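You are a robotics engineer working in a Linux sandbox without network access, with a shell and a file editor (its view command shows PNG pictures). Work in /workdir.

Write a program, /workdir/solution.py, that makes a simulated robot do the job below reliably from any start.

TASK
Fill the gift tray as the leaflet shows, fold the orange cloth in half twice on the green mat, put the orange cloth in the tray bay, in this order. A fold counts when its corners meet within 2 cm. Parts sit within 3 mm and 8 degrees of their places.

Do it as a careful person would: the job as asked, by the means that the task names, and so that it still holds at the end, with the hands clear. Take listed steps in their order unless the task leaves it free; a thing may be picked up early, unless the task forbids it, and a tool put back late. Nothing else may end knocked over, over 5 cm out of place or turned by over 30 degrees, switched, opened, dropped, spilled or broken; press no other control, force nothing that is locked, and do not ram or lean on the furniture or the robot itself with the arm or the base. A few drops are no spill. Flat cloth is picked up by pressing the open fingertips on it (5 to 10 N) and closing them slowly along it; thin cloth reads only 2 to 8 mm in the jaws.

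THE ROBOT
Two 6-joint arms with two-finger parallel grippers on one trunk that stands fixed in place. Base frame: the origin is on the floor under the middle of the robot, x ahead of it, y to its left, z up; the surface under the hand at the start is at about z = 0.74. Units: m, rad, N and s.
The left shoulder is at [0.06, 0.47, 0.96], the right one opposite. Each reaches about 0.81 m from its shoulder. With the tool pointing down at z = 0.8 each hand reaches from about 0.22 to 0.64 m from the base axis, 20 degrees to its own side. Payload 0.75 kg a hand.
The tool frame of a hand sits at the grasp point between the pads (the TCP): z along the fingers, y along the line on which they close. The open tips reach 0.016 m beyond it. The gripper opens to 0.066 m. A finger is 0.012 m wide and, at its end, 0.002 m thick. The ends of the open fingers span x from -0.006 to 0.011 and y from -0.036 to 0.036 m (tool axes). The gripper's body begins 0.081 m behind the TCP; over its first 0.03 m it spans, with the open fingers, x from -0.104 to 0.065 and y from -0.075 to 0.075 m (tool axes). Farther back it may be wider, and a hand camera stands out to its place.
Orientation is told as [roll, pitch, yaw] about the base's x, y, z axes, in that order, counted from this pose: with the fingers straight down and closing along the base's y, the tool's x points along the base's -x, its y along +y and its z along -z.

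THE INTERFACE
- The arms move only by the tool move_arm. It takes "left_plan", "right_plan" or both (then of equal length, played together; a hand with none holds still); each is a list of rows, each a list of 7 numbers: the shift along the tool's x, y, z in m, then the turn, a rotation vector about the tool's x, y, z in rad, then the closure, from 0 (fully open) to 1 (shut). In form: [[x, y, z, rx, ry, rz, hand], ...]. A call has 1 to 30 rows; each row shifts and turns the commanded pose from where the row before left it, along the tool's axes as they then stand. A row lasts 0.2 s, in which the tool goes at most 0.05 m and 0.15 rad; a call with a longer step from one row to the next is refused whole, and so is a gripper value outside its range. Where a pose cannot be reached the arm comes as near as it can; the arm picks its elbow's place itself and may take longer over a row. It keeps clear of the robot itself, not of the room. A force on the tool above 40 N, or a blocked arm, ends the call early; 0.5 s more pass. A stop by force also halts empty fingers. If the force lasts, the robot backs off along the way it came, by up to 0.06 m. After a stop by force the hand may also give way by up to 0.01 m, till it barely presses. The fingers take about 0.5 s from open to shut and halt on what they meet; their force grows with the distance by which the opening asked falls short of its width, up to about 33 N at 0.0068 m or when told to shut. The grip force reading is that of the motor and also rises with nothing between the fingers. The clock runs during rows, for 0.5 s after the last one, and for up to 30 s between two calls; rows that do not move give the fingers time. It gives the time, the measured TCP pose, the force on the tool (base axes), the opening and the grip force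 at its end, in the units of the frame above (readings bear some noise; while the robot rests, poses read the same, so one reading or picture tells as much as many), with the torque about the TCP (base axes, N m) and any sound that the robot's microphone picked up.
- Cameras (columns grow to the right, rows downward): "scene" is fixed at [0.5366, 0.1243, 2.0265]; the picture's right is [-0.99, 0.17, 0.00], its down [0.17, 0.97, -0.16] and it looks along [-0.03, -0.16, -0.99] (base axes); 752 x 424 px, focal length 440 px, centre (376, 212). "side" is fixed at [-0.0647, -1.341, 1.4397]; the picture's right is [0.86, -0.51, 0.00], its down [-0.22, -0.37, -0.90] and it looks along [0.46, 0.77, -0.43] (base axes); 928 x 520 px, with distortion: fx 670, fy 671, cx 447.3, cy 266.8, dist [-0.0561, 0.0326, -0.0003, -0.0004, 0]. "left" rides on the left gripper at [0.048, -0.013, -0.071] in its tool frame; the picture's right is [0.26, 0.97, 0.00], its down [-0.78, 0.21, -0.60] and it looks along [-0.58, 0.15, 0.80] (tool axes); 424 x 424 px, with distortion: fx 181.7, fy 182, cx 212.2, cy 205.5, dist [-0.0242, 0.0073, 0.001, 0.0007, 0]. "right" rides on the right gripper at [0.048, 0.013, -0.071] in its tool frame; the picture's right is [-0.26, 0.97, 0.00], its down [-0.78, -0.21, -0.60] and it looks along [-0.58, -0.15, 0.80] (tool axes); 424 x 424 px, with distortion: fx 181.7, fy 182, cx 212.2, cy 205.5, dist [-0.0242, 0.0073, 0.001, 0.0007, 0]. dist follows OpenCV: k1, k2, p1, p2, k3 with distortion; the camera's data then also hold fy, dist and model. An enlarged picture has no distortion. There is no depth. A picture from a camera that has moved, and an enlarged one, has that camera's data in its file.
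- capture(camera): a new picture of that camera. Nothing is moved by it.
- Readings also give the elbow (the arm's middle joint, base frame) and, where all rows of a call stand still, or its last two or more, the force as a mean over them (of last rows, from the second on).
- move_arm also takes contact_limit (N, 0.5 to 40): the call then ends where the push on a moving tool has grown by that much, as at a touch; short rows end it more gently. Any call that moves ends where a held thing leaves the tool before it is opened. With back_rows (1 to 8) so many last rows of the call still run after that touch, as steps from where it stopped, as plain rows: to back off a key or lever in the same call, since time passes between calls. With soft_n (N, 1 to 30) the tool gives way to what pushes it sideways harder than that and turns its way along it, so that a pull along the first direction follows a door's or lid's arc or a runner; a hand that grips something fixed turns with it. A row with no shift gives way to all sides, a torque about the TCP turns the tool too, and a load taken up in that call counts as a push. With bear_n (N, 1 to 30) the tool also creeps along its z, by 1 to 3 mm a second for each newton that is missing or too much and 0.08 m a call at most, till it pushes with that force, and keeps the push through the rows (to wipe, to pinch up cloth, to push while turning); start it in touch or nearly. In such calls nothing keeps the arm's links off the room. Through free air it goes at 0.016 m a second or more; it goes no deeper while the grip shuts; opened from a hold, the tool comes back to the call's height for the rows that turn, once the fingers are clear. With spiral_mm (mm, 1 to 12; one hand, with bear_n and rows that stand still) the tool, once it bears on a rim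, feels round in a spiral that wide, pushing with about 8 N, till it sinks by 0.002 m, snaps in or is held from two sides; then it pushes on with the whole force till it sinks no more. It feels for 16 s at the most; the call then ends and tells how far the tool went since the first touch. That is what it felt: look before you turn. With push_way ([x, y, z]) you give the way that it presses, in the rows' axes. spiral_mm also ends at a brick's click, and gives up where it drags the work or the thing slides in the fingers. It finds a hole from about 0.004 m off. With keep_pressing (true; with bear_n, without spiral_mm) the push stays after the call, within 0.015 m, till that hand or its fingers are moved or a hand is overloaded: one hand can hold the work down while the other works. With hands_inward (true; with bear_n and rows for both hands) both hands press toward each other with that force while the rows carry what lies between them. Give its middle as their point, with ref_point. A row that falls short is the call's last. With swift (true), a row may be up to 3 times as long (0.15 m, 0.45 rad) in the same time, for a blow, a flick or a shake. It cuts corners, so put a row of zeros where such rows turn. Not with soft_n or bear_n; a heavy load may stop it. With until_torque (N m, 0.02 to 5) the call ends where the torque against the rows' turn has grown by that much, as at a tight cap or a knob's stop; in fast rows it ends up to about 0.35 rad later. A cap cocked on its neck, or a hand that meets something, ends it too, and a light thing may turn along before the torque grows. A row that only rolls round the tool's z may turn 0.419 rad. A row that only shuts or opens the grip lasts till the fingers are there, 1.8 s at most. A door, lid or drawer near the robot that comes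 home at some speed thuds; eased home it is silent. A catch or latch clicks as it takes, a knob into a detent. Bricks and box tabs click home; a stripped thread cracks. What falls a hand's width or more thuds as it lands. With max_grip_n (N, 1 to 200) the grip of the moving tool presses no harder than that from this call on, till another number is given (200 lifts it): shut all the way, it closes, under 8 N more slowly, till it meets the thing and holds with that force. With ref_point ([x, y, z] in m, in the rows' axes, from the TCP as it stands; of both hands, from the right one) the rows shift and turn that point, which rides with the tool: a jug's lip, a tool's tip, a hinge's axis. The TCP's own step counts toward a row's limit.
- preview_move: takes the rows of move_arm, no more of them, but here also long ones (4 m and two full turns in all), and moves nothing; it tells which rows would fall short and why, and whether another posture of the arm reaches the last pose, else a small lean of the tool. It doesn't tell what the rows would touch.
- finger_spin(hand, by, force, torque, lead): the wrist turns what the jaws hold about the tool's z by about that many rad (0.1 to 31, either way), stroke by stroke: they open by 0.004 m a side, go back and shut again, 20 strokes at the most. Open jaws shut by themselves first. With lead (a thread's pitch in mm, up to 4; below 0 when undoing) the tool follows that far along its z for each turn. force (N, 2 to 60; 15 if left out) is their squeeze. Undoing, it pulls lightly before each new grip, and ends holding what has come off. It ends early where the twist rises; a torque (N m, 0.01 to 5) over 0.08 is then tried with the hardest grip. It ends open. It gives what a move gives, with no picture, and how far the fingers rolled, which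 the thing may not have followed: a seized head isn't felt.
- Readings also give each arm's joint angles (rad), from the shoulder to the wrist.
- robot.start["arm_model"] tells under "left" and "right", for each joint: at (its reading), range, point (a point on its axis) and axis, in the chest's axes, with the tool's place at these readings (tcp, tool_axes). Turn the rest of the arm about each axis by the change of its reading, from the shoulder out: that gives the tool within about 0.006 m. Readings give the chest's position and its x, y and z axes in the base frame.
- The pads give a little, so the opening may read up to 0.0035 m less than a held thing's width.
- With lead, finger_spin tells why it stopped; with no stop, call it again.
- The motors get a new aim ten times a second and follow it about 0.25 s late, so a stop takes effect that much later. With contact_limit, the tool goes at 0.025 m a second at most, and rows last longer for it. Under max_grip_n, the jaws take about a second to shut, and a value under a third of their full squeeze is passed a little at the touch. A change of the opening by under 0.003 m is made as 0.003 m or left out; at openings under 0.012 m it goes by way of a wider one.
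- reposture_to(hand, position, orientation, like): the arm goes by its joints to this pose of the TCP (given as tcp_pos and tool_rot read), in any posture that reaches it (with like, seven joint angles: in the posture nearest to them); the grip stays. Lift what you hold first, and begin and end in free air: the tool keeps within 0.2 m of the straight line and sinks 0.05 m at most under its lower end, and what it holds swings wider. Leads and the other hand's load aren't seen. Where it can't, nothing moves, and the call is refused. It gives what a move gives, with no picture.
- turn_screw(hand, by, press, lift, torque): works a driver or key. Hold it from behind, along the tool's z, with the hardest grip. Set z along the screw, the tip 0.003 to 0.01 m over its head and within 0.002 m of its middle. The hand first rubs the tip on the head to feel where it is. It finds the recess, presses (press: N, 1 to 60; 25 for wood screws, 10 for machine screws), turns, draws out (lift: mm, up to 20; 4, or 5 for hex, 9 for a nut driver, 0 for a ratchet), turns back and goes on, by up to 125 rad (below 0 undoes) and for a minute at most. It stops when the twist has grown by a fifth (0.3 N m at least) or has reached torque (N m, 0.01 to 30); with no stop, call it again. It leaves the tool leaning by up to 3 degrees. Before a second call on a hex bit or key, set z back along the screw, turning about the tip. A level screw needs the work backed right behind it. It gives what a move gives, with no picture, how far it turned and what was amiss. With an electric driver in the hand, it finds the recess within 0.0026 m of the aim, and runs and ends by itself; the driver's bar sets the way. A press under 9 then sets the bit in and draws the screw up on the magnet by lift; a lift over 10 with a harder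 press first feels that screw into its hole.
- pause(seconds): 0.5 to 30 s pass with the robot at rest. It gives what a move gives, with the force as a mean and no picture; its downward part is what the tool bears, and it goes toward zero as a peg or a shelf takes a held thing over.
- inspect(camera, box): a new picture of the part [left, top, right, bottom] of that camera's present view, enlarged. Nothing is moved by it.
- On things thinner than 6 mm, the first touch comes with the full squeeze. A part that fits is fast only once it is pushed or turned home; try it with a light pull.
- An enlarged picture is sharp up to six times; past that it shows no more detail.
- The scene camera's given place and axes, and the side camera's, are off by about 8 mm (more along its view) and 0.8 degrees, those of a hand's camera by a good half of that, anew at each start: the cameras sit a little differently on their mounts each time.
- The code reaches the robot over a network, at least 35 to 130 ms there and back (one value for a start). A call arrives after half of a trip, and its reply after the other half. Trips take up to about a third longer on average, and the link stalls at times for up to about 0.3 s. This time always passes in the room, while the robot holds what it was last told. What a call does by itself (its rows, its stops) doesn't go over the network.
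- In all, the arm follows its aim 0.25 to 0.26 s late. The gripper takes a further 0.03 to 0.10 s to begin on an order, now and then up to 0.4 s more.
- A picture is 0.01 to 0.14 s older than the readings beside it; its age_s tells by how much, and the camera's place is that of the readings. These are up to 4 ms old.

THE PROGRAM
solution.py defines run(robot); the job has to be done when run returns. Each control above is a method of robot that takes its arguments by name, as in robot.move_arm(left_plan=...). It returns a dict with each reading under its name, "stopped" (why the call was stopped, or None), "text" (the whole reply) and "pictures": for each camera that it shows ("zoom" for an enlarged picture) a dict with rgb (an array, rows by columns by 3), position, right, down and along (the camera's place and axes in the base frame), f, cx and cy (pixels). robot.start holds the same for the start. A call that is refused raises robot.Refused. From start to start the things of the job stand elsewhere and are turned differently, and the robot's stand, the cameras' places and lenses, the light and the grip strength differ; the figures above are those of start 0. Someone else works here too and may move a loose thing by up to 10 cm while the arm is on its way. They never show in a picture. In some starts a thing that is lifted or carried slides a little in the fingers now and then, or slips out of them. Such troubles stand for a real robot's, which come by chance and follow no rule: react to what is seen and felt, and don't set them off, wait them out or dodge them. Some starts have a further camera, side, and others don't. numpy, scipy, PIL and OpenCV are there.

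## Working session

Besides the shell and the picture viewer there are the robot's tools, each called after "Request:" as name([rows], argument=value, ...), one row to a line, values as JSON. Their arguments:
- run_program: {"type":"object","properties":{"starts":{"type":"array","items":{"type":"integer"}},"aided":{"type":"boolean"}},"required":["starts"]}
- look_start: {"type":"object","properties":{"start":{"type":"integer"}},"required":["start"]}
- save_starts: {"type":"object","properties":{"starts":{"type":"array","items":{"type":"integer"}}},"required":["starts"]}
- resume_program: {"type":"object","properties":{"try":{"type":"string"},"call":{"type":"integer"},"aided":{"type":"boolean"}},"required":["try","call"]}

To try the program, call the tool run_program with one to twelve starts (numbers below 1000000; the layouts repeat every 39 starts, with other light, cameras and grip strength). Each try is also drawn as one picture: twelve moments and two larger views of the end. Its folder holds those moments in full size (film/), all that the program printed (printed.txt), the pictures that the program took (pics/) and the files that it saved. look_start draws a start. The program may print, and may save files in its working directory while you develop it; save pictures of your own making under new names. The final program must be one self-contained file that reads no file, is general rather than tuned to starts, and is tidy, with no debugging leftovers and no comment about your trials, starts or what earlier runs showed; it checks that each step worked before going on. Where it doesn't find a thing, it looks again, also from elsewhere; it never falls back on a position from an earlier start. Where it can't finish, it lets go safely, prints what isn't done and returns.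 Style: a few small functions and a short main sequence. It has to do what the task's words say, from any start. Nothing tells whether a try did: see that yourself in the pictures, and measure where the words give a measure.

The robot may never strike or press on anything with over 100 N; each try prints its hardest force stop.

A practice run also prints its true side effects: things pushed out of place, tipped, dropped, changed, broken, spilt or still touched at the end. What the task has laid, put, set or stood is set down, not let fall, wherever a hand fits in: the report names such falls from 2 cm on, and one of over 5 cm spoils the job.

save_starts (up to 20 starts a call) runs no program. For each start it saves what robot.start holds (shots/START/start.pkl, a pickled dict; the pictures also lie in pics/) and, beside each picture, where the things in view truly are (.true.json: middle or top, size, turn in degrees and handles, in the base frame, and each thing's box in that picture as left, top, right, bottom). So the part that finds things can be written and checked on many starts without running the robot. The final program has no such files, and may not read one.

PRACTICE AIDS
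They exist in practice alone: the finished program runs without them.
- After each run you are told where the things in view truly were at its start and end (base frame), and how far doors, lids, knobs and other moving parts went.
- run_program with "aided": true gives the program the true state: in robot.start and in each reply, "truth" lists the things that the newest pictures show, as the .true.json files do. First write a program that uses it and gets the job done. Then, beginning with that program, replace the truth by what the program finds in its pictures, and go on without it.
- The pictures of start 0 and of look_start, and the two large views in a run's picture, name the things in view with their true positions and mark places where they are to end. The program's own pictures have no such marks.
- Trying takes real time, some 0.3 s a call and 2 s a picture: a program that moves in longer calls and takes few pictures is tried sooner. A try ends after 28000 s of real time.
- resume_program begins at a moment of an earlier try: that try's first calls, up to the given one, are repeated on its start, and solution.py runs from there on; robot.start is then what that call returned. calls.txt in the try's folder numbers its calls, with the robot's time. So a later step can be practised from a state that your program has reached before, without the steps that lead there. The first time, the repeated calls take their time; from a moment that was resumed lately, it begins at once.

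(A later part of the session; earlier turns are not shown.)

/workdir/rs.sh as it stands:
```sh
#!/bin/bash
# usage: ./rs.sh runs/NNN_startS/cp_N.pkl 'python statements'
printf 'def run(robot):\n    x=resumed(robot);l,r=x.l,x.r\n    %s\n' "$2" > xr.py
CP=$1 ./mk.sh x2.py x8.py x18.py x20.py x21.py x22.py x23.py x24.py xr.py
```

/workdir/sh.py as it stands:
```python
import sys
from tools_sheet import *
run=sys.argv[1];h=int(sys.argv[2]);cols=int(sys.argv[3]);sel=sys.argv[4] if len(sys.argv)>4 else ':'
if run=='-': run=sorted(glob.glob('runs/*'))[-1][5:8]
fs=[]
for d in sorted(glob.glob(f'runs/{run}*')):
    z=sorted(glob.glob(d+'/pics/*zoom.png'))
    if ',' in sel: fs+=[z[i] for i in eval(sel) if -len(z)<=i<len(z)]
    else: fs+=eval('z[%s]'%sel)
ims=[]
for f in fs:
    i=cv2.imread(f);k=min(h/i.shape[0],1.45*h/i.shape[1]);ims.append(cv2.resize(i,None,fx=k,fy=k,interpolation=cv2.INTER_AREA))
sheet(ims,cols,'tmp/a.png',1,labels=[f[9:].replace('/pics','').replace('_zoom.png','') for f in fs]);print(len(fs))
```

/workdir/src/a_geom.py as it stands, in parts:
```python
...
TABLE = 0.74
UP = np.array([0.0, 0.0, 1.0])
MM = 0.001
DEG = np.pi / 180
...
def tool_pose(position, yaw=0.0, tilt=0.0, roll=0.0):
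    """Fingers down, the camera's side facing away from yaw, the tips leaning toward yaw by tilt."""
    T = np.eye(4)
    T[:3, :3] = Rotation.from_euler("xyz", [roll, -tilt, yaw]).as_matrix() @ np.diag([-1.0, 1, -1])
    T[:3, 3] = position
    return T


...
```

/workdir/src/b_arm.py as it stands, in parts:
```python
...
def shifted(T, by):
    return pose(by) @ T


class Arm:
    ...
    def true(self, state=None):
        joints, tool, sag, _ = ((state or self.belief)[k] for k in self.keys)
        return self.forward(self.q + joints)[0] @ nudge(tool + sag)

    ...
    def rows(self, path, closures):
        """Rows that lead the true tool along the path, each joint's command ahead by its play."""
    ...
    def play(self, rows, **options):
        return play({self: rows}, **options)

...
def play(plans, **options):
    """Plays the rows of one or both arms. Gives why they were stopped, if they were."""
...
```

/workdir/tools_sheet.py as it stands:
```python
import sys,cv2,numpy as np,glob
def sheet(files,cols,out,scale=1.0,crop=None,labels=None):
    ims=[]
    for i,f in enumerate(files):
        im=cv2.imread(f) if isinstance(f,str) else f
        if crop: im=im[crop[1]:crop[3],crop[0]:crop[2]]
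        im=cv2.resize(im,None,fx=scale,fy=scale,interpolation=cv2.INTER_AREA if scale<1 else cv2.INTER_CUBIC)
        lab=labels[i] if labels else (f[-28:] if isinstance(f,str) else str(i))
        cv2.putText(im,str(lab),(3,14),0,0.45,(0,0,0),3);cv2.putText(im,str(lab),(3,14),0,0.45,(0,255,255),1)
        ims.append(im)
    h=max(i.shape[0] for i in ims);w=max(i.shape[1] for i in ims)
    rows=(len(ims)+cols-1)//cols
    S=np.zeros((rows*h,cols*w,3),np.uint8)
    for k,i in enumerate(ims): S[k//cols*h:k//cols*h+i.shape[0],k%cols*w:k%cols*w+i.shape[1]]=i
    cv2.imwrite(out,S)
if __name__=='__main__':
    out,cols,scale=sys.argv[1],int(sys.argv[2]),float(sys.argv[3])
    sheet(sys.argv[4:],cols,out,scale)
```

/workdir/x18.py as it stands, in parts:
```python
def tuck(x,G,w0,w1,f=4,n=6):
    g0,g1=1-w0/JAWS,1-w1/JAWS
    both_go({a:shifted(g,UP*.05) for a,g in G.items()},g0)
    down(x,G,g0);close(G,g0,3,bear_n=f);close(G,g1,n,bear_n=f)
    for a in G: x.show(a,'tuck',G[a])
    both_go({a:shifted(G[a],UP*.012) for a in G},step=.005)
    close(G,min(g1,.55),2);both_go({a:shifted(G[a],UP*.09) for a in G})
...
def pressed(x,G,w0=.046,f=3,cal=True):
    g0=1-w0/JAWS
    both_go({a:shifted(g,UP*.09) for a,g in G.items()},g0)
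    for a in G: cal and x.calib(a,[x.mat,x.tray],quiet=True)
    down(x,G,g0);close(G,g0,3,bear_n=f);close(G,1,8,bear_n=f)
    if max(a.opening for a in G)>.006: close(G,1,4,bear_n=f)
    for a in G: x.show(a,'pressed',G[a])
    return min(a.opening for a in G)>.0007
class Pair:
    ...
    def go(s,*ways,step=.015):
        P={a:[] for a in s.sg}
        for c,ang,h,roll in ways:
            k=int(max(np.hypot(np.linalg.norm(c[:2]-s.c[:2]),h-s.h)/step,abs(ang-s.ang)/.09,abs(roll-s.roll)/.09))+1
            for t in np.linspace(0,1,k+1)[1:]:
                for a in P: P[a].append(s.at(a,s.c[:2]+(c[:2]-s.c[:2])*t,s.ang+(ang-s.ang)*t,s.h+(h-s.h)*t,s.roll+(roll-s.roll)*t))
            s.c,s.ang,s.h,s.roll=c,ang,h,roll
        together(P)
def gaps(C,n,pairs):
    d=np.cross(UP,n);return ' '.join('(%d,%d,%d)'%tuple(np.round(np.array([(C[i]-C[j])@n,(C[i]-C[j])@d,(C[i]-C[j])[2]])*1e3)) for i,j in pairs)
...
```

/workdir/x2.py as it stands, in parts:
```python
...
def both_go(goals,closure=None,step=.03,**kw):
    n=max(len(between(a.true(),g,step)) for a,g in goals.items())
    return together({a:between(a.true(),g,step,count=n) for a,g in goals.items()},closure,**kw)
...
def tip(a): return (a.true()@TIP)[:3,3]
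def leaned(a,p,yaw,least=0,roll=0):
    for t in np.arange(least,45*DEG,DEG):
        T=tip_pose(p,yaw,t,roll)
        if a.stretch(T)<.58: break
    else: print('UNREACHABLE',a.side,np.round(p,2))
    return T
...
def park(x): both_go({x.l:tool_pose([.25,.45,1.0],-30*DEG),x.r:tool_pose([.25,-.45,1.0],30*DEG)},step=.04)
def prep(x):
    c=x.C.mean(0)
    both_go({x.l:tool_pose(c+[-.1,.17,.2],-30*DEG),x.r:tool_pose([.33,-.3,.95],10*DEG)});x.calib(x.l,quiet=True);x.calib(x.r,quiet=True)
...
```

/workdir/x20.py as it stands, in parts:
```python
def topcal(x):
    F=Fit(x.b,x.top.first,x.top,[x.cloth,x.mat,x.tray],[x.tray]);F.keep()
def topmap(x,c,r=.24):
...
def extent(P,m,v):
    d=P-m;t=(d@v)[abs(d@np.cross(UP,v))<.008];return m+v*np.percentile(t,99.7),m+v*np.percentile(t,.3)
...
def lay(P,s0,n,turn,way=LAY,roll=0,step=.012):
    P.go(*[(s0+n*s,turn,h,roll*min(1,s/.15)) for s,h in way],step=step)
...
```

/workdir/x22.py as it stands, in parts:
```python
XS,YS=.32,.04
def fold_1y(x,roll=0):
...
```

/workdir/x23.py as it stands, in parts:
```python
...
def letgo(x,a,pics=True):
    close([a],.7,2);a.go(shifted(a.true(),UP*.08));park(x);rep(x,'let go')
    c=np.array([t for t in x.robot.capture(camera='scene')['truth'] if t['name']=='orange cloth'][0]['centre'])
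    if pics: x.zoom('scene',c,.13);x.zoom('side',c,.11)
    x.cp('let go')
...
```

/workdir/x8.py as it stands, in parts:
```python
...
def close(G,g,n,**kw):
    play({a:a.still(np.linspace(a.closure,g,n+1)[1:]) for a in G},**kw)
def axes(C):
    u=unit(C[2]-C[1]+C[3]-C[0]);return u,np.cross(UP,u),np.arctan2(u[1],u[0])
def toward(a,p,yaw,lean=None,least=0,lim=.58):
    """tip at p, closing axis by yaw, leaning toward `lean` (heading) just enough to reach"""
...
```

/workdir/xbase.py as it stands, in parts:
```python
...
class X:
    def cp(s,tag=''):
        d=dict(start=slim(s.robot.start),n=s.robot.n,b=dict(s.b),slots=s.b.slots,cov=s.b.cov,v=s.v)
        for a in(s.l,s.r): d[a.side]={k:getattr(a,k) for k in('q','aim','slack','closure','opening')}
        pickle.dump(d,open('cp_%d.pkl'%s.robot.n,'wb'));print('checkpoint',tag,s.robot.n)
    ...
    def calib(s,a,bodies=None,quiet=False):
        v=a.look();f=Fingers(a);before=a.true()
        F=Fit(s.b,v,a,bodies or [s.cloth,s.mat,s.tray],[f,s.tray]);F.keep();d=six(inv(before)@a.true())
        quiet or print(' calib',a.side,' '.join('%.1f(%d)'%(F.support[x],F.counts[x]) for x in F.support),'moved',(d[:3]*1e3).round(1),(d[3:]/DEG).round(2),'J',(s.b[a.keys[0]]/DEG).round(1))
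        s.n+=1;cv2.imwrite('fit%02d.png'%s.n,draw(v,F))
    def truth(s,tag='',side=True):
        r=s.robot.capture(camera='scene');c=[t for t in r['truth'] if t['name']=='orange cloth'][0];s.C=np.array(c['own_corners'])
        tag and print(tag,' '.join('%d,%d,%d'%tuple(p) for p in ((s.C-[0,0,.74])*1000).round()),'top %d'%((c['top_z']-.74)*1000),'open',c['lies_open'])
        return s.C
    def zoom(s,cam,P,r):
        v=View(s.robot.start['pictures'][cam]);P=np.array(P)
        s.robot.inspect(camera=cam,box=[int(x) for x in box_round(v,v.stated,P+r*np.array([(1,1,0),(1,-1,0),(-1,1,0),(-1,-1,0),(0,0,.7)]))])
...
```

View /workdir/tmp/a.png

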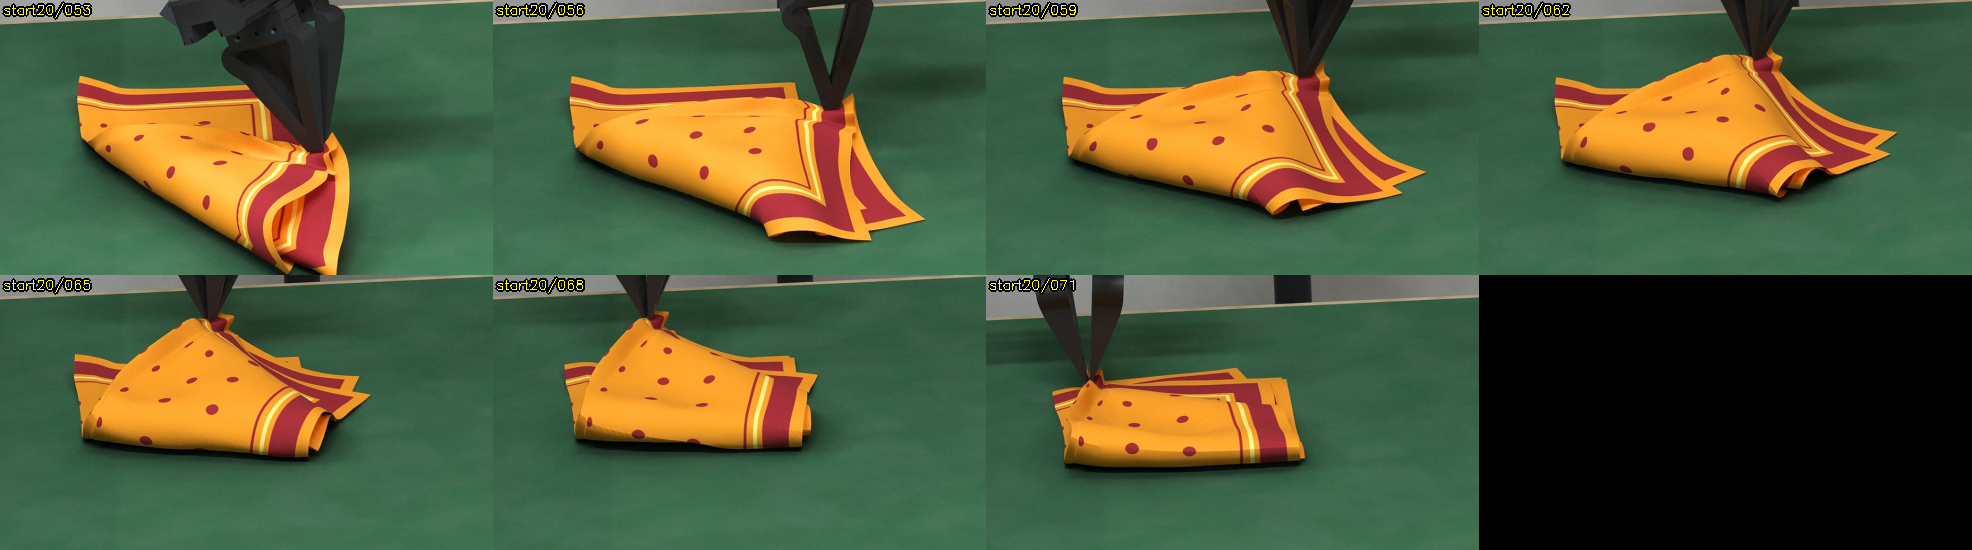

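```bash
cd /workdir && for f in x3r x4r x5r x6r x7r x8r x9r x10r x11r x12r x13r x14r x15r x16r x17r; do echo "## $f"; grep -v '^\s*$' $f.py | cut -c1-190 | head -14; done | head -170
```

```text
## x3r
def preview(a,goal):
    row=[*map(float,six(inv(a.forward(a.aim)[0])@goal)),0.0]
    return a.robot.preview_move(**{a.side+'_plan':[row]})['text']
def trial(x,a,P,inward,yaw,bite,out,roll=0,tilt=0,f=7,film=True):
    op=bite+out;g0=1-op/JAWS;G=tip_pose(P+inward*(bite-op/2),yaw,tilt)
    sgn=np.sign(G[:3,1]@inward);G=G@pose((0,0,TIPS))@pose(rotvec=(-sgn*roll,0,0))@pose((0,0,-TIPS))
    print('TRIAL',a.side,bite,out,roll/DEG,'inner-outer height',((carry(G,[0,sgn*op/2,TIPS])-carry(G,[0,-sgn*op/2,TIPS]))[2]*1e3).round(1))
    a.go(shifted(G,UP*.06),g0);a.go(shifted(G,UP*.012),step=.015);a.go(shifted(G,UP*.002),step=.004);x.show(a,'touch',G)
    a.play(a.still([g0]*4),bear_n=f);x.show(a,'bear',G)
    for seg in np.split(np.linspace(g0,1,10)[1:],3):
        a.play(a.still(seg),bear_n=f);x.zoom('side',P+inward*.02,.045)
    x.show(a,'shut',G)
    a.go(shifted(a.true(),UP*.04+inward*.02));x.zoom('side',P+inward*.02+UP*.01,.045);x.truth('lifted');x.show(a,'lifted')
    a.go(shifted(G,UP*.01-inward*.02));a.play(a.still([.5,0]));a.go(shifted(a.true(),UP*.12))
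## x4r
def run(robot):
    x=X(robot);prep(x);l,r=x.l,x.r
    V={5:[('x',.005,.015),('x',.005,.035)],7:[('x',.02,.035),('x',.02,.015)],21:[('y',.005,.015),('y',.005,.035)],27:[('d',.012,0),('d',.03,0)],35:[('a',.04,0),('a',.055,0)]}[x.id]
    C=x.truth('start');u=unit(C[2]-C[1]);v=np.cross(UP,u);yaw=np.arctan2(u[1],u[0]);G={}
    for a,s,P,(kind,e,side) in zip((l,r),(1,-1),C,V):
        print(a.side,kind,e,side);w=-s*v;d=unit(u+w)
        if kind=='x': G[a]=leaned(a,P+u*(e+.033)+w*side,yaw-s*90*DEG,5*DEG)
        if kind=='y': G[a]=leaned(a,P+w*(e+.033)+u*side,yaw)
        if kind=='d': G[a]=leaned(a,P+d*(e+.033),yaw+s*45*DEG)
        if kind=='a': G[a]=leaned(a,P+d*e,yaw-s*45*DEG)
    pinch(x,G);x.truth('shut');x.zoom('side',tip(r),.06)
    both_go({a:shifted(a.true(),UP*.06+u*.02) for a in G});C=x.truth('lifted');x.zoom('side',tip(r)-UP*.03,.07);x.zoom('side',tip(l)-UP*.03,.07)
    for a,P in zip((l,r),C): x.show(a,'lifted');print('corner-tip',((P-tip(a))*1e3).round())
    both_go({a:shifted(G[a],UP*.01) for a in G});play({a:a.still([.6,.2]) for a in G});both_go({a:shifted(G[a],UP*.1) for a in G});park(x)
## x5r
def run(robot):
    x=X(robot);prep(x)
    V={30:dict(),20:dict(inset=.014),2:dict(way=1,xe=.3,ymid=.06,inset=.042),15:dict(inset=.02,f=9,ymid=.06)}[x.id]
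    fold1(x,**V)
## x6r
def ws(G): return ' '.join('%.1f/%.0f'%(a.opening*1e3,a.reply[a.side+'_gripper_force']) for a in G)
def down(x,G,g0):
    both_go({a:shifted(g,UP*.04) for a,g in G.items()},g0)
    both_go({a:shifted(g,UP*.012) for a,g in G.items()},step=.015)
    both_go({a:shifted(g,UP*.002) for a,g in G.items()},step=.004)
def close(G,g,n,**kw):
    play({a:a.still(np.linspace(a.closure,g,n+1)[1:]) for a in G},**kw)
def test(x,G,kind):
    down(x,G,0)
    if kind=='slow':
        close(G,0,4,bear_n=6);close(G,1,30,bear_n=6)
    if kind=='light':
        close(G,0,6,bear_n=2);close(G,1,12,bear_n=2)
    if kind=='hard':
## x7r
def run(robot):
    x=X(robot);prep(x);l=x.l;C=x.C;u=unit(C[2]-C[1]);v=np.cross(UP,u);yaw=np.arctan2(u[1],u[0]);ims=[]
    for back,z in ((.16,.07),(.2,.1)):
        l.go(tool_pose(C[3]-u*back-v*.12+UP*z,yaw));x.calib(l)
        P=C[3]-v*.125;cam=l.pose(x.b);w=l.look(box_round(View(robot.start['pictures']['left']),cam,P+np.array([v*.07,-v*.07,UP*.03])))
        a,b=np.meshgrid(np.arange(60,190,.1),np.arange(30,-10,-.1));pts=C[3]-v*a[...,None]*MM+UP*b[...,None]*MM
        uv=w.project(carry(inv(l.pose(x.b)),pts)).astype(np.float32)-.5
        im=cv2.remap(w.rgb[:,:,::-1].copy(),uv[...,0],uv[...,1],cv2.INTER_CUBIC)
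        for k in range(0,1300,100): cv2.line(im,(k,0),(k,400),(255,255,255),1);cv2.putText(im,str(60+k//10),(k+2,14),0,.5,(255,255,255))
        for k in range(0,400,100): cv2.line(im,(0,k),(1300,k),(255,255,255),1)
        ims.append(im)
    cv2.imwrite('prof.png',np.vstack(ims))
## x8r
def run(robot):
    x=X(robot);prep(x)
    off={30:0,20:0,2:.005,15:.008}[x.id]
    G,yaw=ridge_pinch(x,off)
    if min(a.opening for a in G)<.0005: return
    C=hang_lay(x,yaw,np.pi/2,[.47,.02],.14)
    print('gaps',((C[0]-C[1])*1e3).round(),((C[3]-C[2])*1e3).round())
## x9r
def ends(x,off,inset=.028):
    l,r=x.l,x.r;C=x.truth();u,v,yaw=axes(C)
    return {l:leaned(l,(C[2]+C[3])/2-u*inset+v*off,yaw),r:leaned(r,(C[0]+C[1])/2+u*inset+v*off,yaw)},yaw
def report(x,tag):
    l,r=x.l,x.r;C=x.truth(tag);u,v,yaw=axes(C)
    print('   w',ws([r,l]),'near',[round(1e3*abs((C[i]-tip(r))@v)) for i in (0,1)],'far',[round(1e3*abs((C[i]-tip(l))@v)) for i in (3,2)])
    x.zoom('side',C.mean(0),.16)
def run(robot):
    x=X(robot);prep(x);l,r=x.l,x.r
    kind={5:'straddle',20:'walk',2:'walk2',15:'light'}[x.id]
    G,yaw=ends(x,.035)
    both_go({a:shifted(g,UP*.09) for a,g in G.items()},0)
    for a in G: x.calib(a,quiet=True)
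    down(x,G,0);f=5
## x10r
def press_close(G,f=4):
    close(G,0,4,bear_n=f);close(G,1,10,bear_n=f)
    if max(a.opening for a in G)>.006: close(G,1,4,bear_n=f)
def run(robot):
    x=X(robot);prep(x);l,r=x.l,x.r
    kind={30:'x',20:'diag',2:'x',15:'diag'}[x.id]
    C=x.truth('start');u,v,yaw=axes(C);sg={l:1,r:-1};far={l:C[3],r:C[2]};near={l:C[0],r:C[1]}
    if kind=='x':
        off={a:-u*.039-v*sg[a]*.016 for a in sg};Y={a:yaw-sg[a]*90*DEG for a in sg}
    else:
        off={a:-unit(u+v*sg[a])*.046 for a in sg};Y={a:yaw-sg[a]*45*DEG for a in sg}
    # fold the near edge away from the robot or the far edge toward it
    G={a:leaned(a,far[a]+off[a],Y[a]) for a in sg}
    print('stretch',[round(a.stretch(g),3) for a,g in G.items()])
## x11r
def ends(x,off,inset=.028):
    l,r=x.l,x.r;C=x.truth();u,v,yaw=axes(C)
    return {l:leaned(l,(C[2]+C[3])/2-u*inset+v*off,yaw),r:leaned(r,(C[0]+C[1])/2+u*inset+v*off,yaw)},yaw
def report(x,tag):
    l,r=x.l,x.r;C=x.truth(tag);u,v,yaw=axes(C)
    print('   w',ws([r,l]),'near',[round(1e3*abs((C[i]-tip(r))@v)) for i in (0,1)],'far',[round(1e3*abs((C[i]-tip(l))@v)) for i in (3,2)],'z',(1e3*(tip(r)[2]-TABLE)).round(1),(1e3*(tip(l)[2]
    x.zoom('side',C.mean(0),.16)
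def run(robot):
    x=X(robot);prep(x);l,r=x.l,x.r
    h={20:.006,30:.004,2:.009}[x.id]
    G,yaw=ends(x,.035,.04)
    both_go({a:shifted(g,UP*.09) for a,g in G.items()},0)
    for a in G: x.calib(a,quiet=True)
    both_go({a:shifted(g,UP*.025) for a,g in G.items()},.15,step=.015);x.cp('above')
## x12r
def sweep(x,G,d,g1,n,depth):
    """close to g1 while the hands travel by d"""
    g=np.linspace(next(iter(G)).closure,g1,n+1)[1:]
    paths={a:[shifted(G[a],d*t-UP*depth) for t in np.linspace(0,1,n+1)[1:]] for a in G}
    play({a:push_rows(a,paths[a],g) for a in G})
    for a in G: G[a]=shifted(G[a],d)
def push_rows(a,path,g):
    """rows relative to the last commanded pose, no feedback"""
    rows=[]
    for T,c in zip(path,g):
        rows.append([*map(float,six(inv(a.cmd)@T)),float(c)]);a.cmd=T
    a.closure=float(g[-1]);a.aim_lost=True
    return rows
def run(robot):
## x13r
def touch(a,G,limit=2):
    a.go(shifted(G,UP*.012),step=.03);a.go(shifted(G,UP*.004),step=.004)
def run(robot):
    x=resumed(robot);l,r=x.l,x.r
    C=x.truth('start');u=np.array([1.,0,0]);v=np.array([0,1.,0])
    P={r:C[0]+u*.02+v*.04,l:C[3]+u*.02-v*.04};sg={l:1,r:-1}
    G={a:leaned(a,P[a],-sg[a]*90*DEG) for a in P}
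    both_go({a:shifted(g,UP*.05) for a,g in G.items()},1)
    for a in G: x.calib(a,[x.mat,x.tray])
    both_go({a:shifted(g,UP*.012) for a,g in G.items()},step=.015)
    both_go({a:shifted(g,UP*.004) for a,g in G.items()},step=.004);x.cp('near')
    for k,z in enumerate([.002,0,-.002,-.005]):
        both_go({a:shifted(g,UP*z) for a,g in G.items()},step=.004)
        G={a:shifted(g,-u*.02) for a,g in G.items()}
## x14r
def run(robot):
    x=X(robot);prep(x);l,r=x.l,x.r
    V={30:(.047,.003,.003),20:(.047,.008,.008),2:(.066,.003,.003),15:(.047,.024,.024),21:(.036,.004,.004),27:(.055,.004,.004)}[x.id];g0=1-V[0]/JAWS
    for k,off in enumerate((0,.0971,-.0971)):
        C=x.truth();u,v,yaw=axes(C)
        L,R=[((C[0]+C[3])/2,(C[1]+C[2])/2),(C[0]+u*.0729,C[1]+u*.0729),(C[3]-u*.0729,C[2]-u*.0729)][k]
        G={l:leaned(l,L-v*V[1],yaw-90*DEG),r:leaned(r,R+v*V[2],yaw+90*DEG)}
        both_go({a:shifted(g,UP*.08) for a,g in G.items()},g0)
        for a in G: k or x.calib(a,quiet=True)
        down(x,G,g0);close(G,g0,4,bear_n=3)
        close(G,(1+g0)/2,6,bear_n=3);w=ws(G);r.look([126,76,298,248]);l.look([126,76,298,248])
        close(G,1,8,bear_n=3)
        if max(a.opening for a in G)>.006: close(G,1,4,bear_n=3)
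        w2=ws(G);F=[a.force[2] for a in G]
## x15r
def ridge_drag(x,target,turn,f=4):
    l=x.l;C=x.truth('start');u,v,yaw=axes(C);c=C.mean(0);c[2]=TABLE;p=c+v*.035
    y0=yaw if turn<0 else yaw
    g=leaned(l,p,y0)
    l.go(shifted(g,UP*.09),0);x.calib(l,quiet=True);down(x,{l:g},0);close([l],0,3,bear_n=f);x.show(l,'pressed',g)
    t0=tip(l);n=int(max(abs(turn-yaw)/.08,np.linalg.norm(target-c[:2])/.012))+1;path=[]
    for t in np.linspace(0,1,n+1)[1:]:
        a=yaw+(turn-yaw)*t;cc=c+(np.r_[target,TABLE]-c)*t
```

```bash
cd /workdir && cat > x25.py <<'EOF'
def sw3(x,a,*ways,tag=True):
    """hand a holds its own end; ways: angle deg, radius change mm, height mm, yaw lead deg"""
    A,B=(np.r_[p[:2],TABLE] for p in x.v['ends']);O=(A+B)/2;R=np.linalg.norm(A-B)/2;path=[];sg=1 if a is x.l else -1
    for w in ways:
        w=np.array([w[0]*DEG,w[1]*MM,w[2]*MM,w[3]*DEG]);s=np.array(x.v.get('sw',(0,0,.006,0)))
        k=int(max(np.linalg.norm((w-s)[:3]*(R,1,1))/.011,abs(w[0]+w[3]-s[0]-s[3])/.09))+1
        for t in np.linspace(0,1,k+1)[1:]:
            an,dr,h,ld=s+(w-s)*t;rr=np.sqrt((R+dr)**2-(h-.008)**2)
            path.append(toward(a,O+rr*np.array([np.sin(an),sg*np.cos(an),0])+UP*h,sg*(90*DEG-an-ld),-sg*90*DEG+sg*min(np.pi-an,45*DEG)))
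        x.v['sw']=tuple(w)
    a.play(a.rows(path,1))
    if tag: rep(x,str(ways[-1]),a)
def rep(x,tag,a=None):
    if a: x.v['ord']=(1,2,3,0) if a is x.l else (0,3,2,1)
    o=x.v.get('ord',(0,3,2,1));C=x.truth();d=(C-C[o[0]])*1e3*(1,1 if o[0]==0 else -1,1)
    print(tag,'bottom %d,%d'%tuple(C[o[0],:2]*1e3),' '.join('(%d,%d,%d)'%(*d[i].round(),) for i in o[1:]),'max',round(1e3*max(np.linalg.norm(a-b) for a in C for b in C)))
class Pair2(Pair):
    yaws={'left':1,'right':-1}
    def at(s,a,c,ang,h,roll):
        d=np.array([np.cos(ang),np.sin(ang),0]);p=np.r_[c[:2],TABLE+h]+s.sg[a]*s.half*d
        return toward(a,p,ang-np.pi*(s.yaws[a.side]<0))
def fold_1k(x,keep,taut=.002):
    l,r=x.l,x.r;topcal(x);C=x.truth();u,v,yaw=axes(C);c=C.mean(0);c[2]=TABLE
    g=leaned(l,c+v*.02,yaw-90*DEG);l.go(shifted(g,UP*.09));x.calib(l,quiet=True)
    tuck(x,{l:g},.05,.008);park(x);C=x.truth();C[:,2]=TABLE
    A,B=extent(topmap(x,c),C.mean(0),v);s=1 if keep is l else -1
    both_go({l:tool_pose([.3,.35,.95],yaw+s*45*DEG),r:tool_pose([.3,-.3,.95],yaw+s*45*DEG)})
    G={l:toward(l,A-v*.022,yaw+s*90*DEG,yaw-90*DEG),r:toward(r,B+v*.022,yaw+s*90*DEG,yaw+90*DEG)}
    pressed(x,G,.042,2)
    if min(a.opening for a in G)<.0007: return False
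    P=Pair2(x);P.yaws={'left':s,'right':s};ins=(A-tip(l))@v+(tip(r)-B)@v;P.half=(.34-ins)/2+taut
    turn=90*DEG;n=np.array([-1.,0,0]);s0=np.array([XS,YS,0])-n*.215
    P.go((P.c,P.ang,.19,0),(s0,turn,.19,0),step=.025)
    lay(P,s0,n,turn);x.v['ends']=[tip(l),tip(r)];o=r if keep is l else l
    close([o],.7,2);o.go(shifted(o.true(),UP*.08+n*.01));o.go(tool_pose([.25,.45*-s,1.0],s*30*DEG),step=.04)
    print('FOLD1',gaps(x.truth(),n,((3,0),(2,1))));x.cp('fold1')
    return True
EOF
sed -i 's/x24.py xr.py/x24.py x25.py xr.py/' rs.sh
cat > xr.py <<'EOF'
def run(robot):
    x=X(robot);l,r=x.l,x.r;prep(x)
    if not fold_1k(x,r): return
    sw3(x,r,(18,0,40,0),(90,0,40,0));x.zoom('side',[.42,.04,.76],.13);sw3(x,r,(162,0,40,0),(180,0,8,0));letgo(x,r)
EOF
./mk.sh x2.py x8.py x18.py x20.py x21.py x22.py x23.py x24.py x25.py xr.py
```

```text
(no output)
```

Request:
run_program(starts=[30,20,27], aided=true)

```text
start 30: the program ran to its end; ended at 81 s after 43 calls; force stops 0; side effects: none; picture: runs/047_start30/film.png
truly, at the start (base frame, m): incense stand middle [0.526, -0.207, 0.757], turned -169.0 degrees; blue powder jar middle [0.605, -0.418, 0.765], turned 145.0 degrees; brass bell middle [0.572, -0.301, 0.779], turned 139.0 degrees; green powder jar middle [0.358, -0.265, 0.765], turned -14.0 degrees; brass candlestick middle [0.279, -0.298, 0.763], turned -128.0 degrees; white candle middle [0.461, -0.225, 0.765], turned -2.0 degrees; stubby incense stick middle [0.427, -0.302, 0.758], turned 3.0 degrees; orange cloth middle [0.439, 0.009, 0.742], its own corners [[0.257, 0.16, 0.74], [0.282, -0.168, 0.74], [0.621, -0.144, 0.74], [0.596, 0.185, 0.74]], 100% lying open; green mat top [0.547, -0.18, 0.74], turned -90.0 degrees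; tray bay top [0.365, -0.485, 0.745], turned -90.0 degrees; red-lined gift tray middle [0.396, -0.485, 0.752], turned -90.0 degrees; leaflet middle [0.768, -0.468, 0.873], turned -82.0 degrees
truly, at the end (base frame, m): incense stand middle [0.526, -0.207, 0.757], turned -169.0 degrees; blue powder jar middle [0.605, -0.418, 0.765], turned 145.0 degrees; brass bell middle [0.572, -0.301, 0.779], turned 139.0 degrees; green powder jar middle [0.358, -0.265, 0.765], turned -14.0 degrees; brass candlestick middle [0.279, -0.298, 0.763], turned -128.0 degrees; white candle middle [0.461, -0.225, 0.765], turned -2.0 degrees; stubby incense stick middle [0.427, -0.302, 0.758], turned 3.0 degrees; orange cloth middle [0.38, 0.126, 0.745], its own corners [[0.442, 0.206, 0.74], [0.462, 0.199, 0.741], [0.454, 0.214, 0.74], [0.436, 0.215, 0.74]], 23% lying open; green mat top [0.547, -0.18, 0.74], turned -90.0 degrees; tray bay top [0.365, -0.485, 0.745], turned -90.0 degrees; floor fan vanes middle [0.447, 0.684, 0.99], turned to 0.0 degrees (shut 0.0, open 180.0); red-lined gift tray middle [0.396, -0.485, 0.752], turned -90.0 degrees
truly, parts that move: floor fan vanes turns from 0 (shut) to 180 (open) degrees: 0 at the start, 0 to 0 on the way, 0 at the end
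tuck l t=14 miss [ 3.8 -4.8  1.1] [-0.1 -1.2  0.1] Fz 5.7 w 0.0066 0.2 
pressed l t=45 miss [0.5 2.  0.2] [-0.2  0.2  0.3] Fz 5.9 w 0.0015 33.0 
pressed r t=45 miss [ 1.6  0.9 -1.5] [-0.1  0.6  0.2] Fz 5.2 w 0.0015 32.5 
FOLD1 (-6,4,0) (-5,7,1)
checkpoint fold1 31
(90, 0, 40, 0) bottom 447,202 (6,0,1) (68,-270,-3) (32,-288,-1) max 290
(180, 0, 8, 0) bottom 442,206 (-8,8,0) (9,-7,0) (13,-18,0) max 33
let go bottom 442,206 (-6,9,0) (12,8,0) (20,-7,1) max 31
checkpoint let go 43

start 20: the program ran to its end; ended at 67 s after 43 calls; force stops 0; side effects: none; picture: runs/047_start20/film.png
truly, at the start (base frame, m): incense stand middle [0.441, -0.216, 0.757], turned 123.0 degrees; blue powder jar middle [0.556, -0.294, 0.765], turned 106.0 degrees; brass bell middle [0.447, -0.288, 0.779], turned -110.0 degrees; green powder jar middle [0.585, -0.22, 0.765], turned -39.0 degrees; brass candlestick middle [0.362, -0.216, 0.763], turned 79.0 degrees; white candle middle [0.36, -0.303, 0.765], turned -97.0 degrees; stubby incense stick middle [0.3, -0.198, 0.758], turned -62.0 degrees; orange cloth middle [0.436, 0.045, 0.742], its own corners [[0.227, 0.156, 0.74], [0.318, -0.161, 0.74], [0.645, -0.068, 0.74], [0.554, 0.25, 0.74]], 100% lying open; green mat top [0.547, -0.18, 0.74], turned -90.0 degrees; tray bay top [0.365, -0.485, 0.745], turned -90.0 degrees; red-lined gift tray middle [0.396, -0.485, 0.752], turned -90.0 degrees
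truly, at the end (base frame, m): incense stand middle [0.441, -0.216, 0.757], turned 123.0 degrees; blue powder jar middle [0.556, -0.294, 0.765], turned 106.0 degrees; brass bell middle [0.447, -0.288, 0.779], turned -110.0 degrees; green powder jar middle [0.585, -0.22, 0.765], turned -39.0 degrees; brass candlestick middle [0.362, -0.216, 0.763], turned 79.0 degrees; white candle middle [0.36, -0.303, 0.765], turned -97.0 degrees; stubby incense stick middle [0.3, -0.198, 0.758], turned -62.0 degrees; orange cloth middle [0.382, 0.141, 0.753], its own corners [[0.453, 0.205, 0.74], [0.452, 0.224, 0.741], [0.452, 0.241, 0.74], [0.444, 0.207, 0.741]], 22% lying open; green mat top [0.547, -0.18, 0.74], turned -90.0 degrees; tray bay top [0.365, -0.485, 0.745], turned -90.0 degrees; floor fan vanes middle [0.447, 0.684, 0.99], turned to 0.0 degrees (shut 0.0, open 180.0); red-lined gift tray middle [0.396, -0.485, 0.752], turned -90.0 degrees
truly, parts that move: floor fan vanes turns from 0 (shut) to 180 (open) degrees: 0 at the start, 0 to 0 on the way, 0 at the end
tuck l t=13 miss [ 1.5 -0.5  0.2] [-0.2 -0.5 -0. ] Fz 6.8 w 0.008 0.1 
pressed l t=35 miss [ 2.6  1.9 -0. ] [-0.4  0.1  0.4] Fz 6.7 w 0.0016 23.8 
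pressed r t=35 miss [ 4.  -0.6  0.2] [-0.8  0.2 -0.4] Fz 6.3 w 0.0016 23.9 
FOLD1 (-2,-1,1) (-12,3,0)
checkpoint fold1 31
(90, 0, 40, 0) bottom 458,202 (-1,4,0) (51,-280,0) (23,-286,3) max 291
(180, 0, 8, 0) bottom 453,205 (-9,2,0) (-6,41,11) (-6,26,9) max 43
let go bottom 453,205 (-9,2,1) (-1,36,0) (-1,19,1) max 36
checkpoint let go 43

start 27: the program ran to its end; ended at 73 s after 43 calls; force stops 0; side effects: none; picture: runs/047_start27/film.png
truly, at the start (base frame, m): incense stand middle [0.525, -0.314, 0.757], turned -153.0 degrees; blue powder jar middle [0.499, -0.257, 0.765], turned -121.0 degrees; brass bell middle [0.665, -0.249, 0.779], turned 115.0 degrees; green powder jar middle [0.668, -0.36, 0.765], turned 100.0 degrees; brass candlestick middle [0.395, -0.237, 0.763], turned -125.0 degrees; white candle middle [0.453, -0.316, 0.765], turned 129.0 degrees; stubby incense stick middle [0.568, -0.272, 0.758], turned 13.0 degrees; orange cloth middle [0.486, 0.018, 0.742], its own corners [[0.305, 0.17, 0.74], [0.327, -0.158, 0.74], [0.667, -0.136, 0.74], [0.644, 0.193, 0.74]], 100% lying open; green mat top [0.597, -0.18, 0.74], turned -90.0 degrees; tray bay top [0.415, -0.485, 0.745], turned -90.0 degrees; red-lined gift tray middle [0.446, -0.485, 0.752], turned -90.0 degrees
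truly, at the end (base frame, m): incense stand middle [0.525, -0.314, 0.757], turned -153.0 degrees; blue powder jar middle [0.499, -0.257, 0.765], turned -121.0 degrees; brass bell middle [0.665, -0.249, 0.779], turned 115.0 degrees; green powder jar middle [0.668, -0.36, 0.765], turned 100.0 degrees; brass candlestick middle [0.395, -0.237, 0.763], turned -125.0 degrees; white candle middle [0.453, -0.316, 0.765], turned 129.0 degrees; stubby incense stick middle [0.568, -0.272, 0.758], turned 13.0 degrees; orange cloth middle [0.367, 0.129, 0.746], its own corners [[0.425, 0.207, 0.74], [0.445, 0.207, 0.74], [0.433, 0.229, 0.74], [0.431, 0.203, 0.74]], 23% lying open; green mat top [0.597, -0.18, 0.74], turned -90.0 degrees; tray bay top [0.415, -0.485, 0.745], turned -90.0 degrees; floor fan vanes middle [0.497, 0.684, 0.99], turned to 0.0 degrees (shut 0.0, open 180.0); red-lined gift tray middle [0.446, -0.485, 0.752], turned -90.0 degrees
truly, parts that move: floor fan vanes turns from 0 (shut) to 180 (open) degrees: 0 at the start, 0 to 0 on the way, 0 at the end
tuck l t=14 miss [ 1.1 -6.3  1.3] [-0.7 -1.2  0.5] Fz 6.0 w 0.0084 0.0 
pressed l t=36 miss [ 3.2 -5.1 -0.7] [-0.5 -0.9 -0.6] Fz 4.6 w 0.0017 33.0 
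pressed r t=36 miss [-0.4  1.9 -1.8] [-0.2  0.4  0.1] Fz 5.6 w 0.0017 32.9 
FOLD1 (-15,11,0) (-4,8,1)
checkpoint fold1 31
(90, 0, 40, 0) bottom 431,204 (14,-8,0) (82,-266,0) (46,-285,0) max 289
(180, 0, 8, 0) bottom 426,207 (6,-4,0) (7,20,1) (15,-2,0) max 24
let go bottom 425,207 (6,-4,0) (8,22,0) (20,0,0) max 26
checkpoint let go 43
```

```bash
cd /workdir && python3 sh.py - 250 6 "-3:"
```

```text
9
```

View /workdir/tmp/a.png

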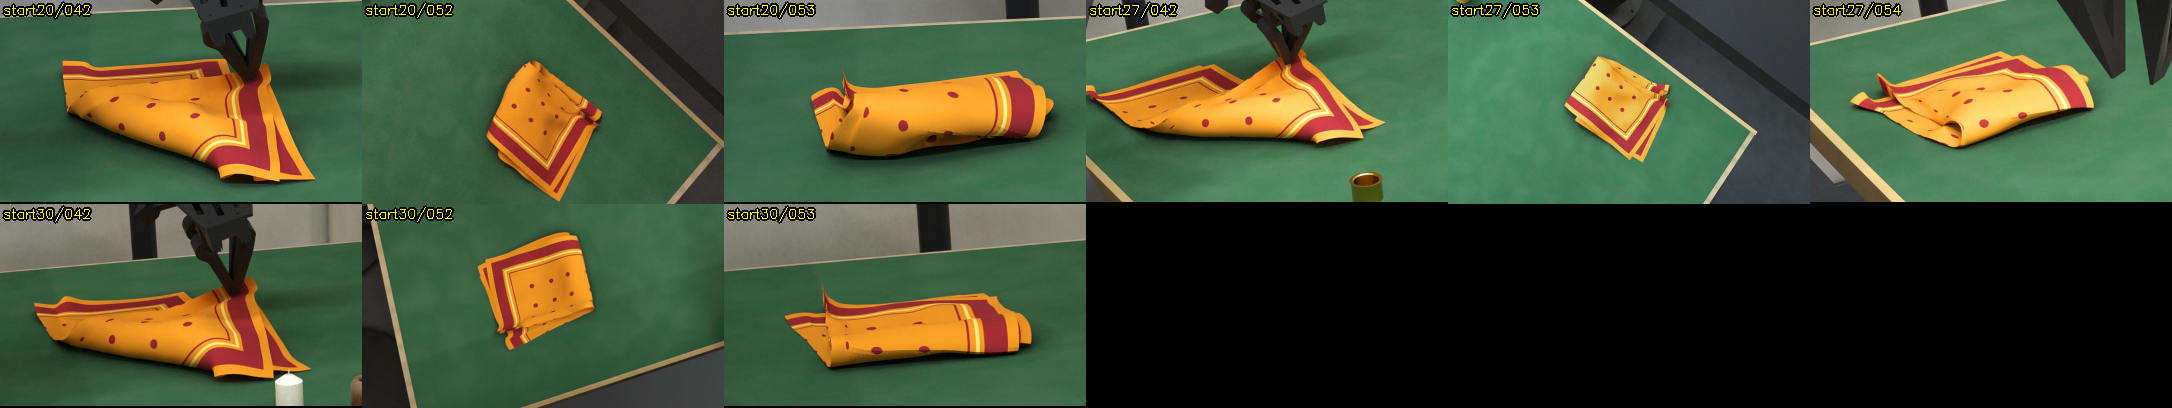

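```bash
cd /workdir && sed -i 's/^XS,YS=.32,.04/XS,YS=.32,.12/' x22.py && cat > xr.py <<'EOF'
def run(robot):
    x=X(robot);l,r=x.l,x.r;prep(x)
    if not fold_1k(x,l): return
    sw3(x,l,(18,0,40,0),(90,0,40,0));x.zoom('side',[.42,YS,.76],.13);sw3(x,l,(162,0,40,0),(180,0,8,0));letgo(x,l)
EOF
./mk.sh x2.py x8.py x18.py x20.py x21.py x22.py x23.py x24.py x25.py xr.py
```

```text
(no output)
```

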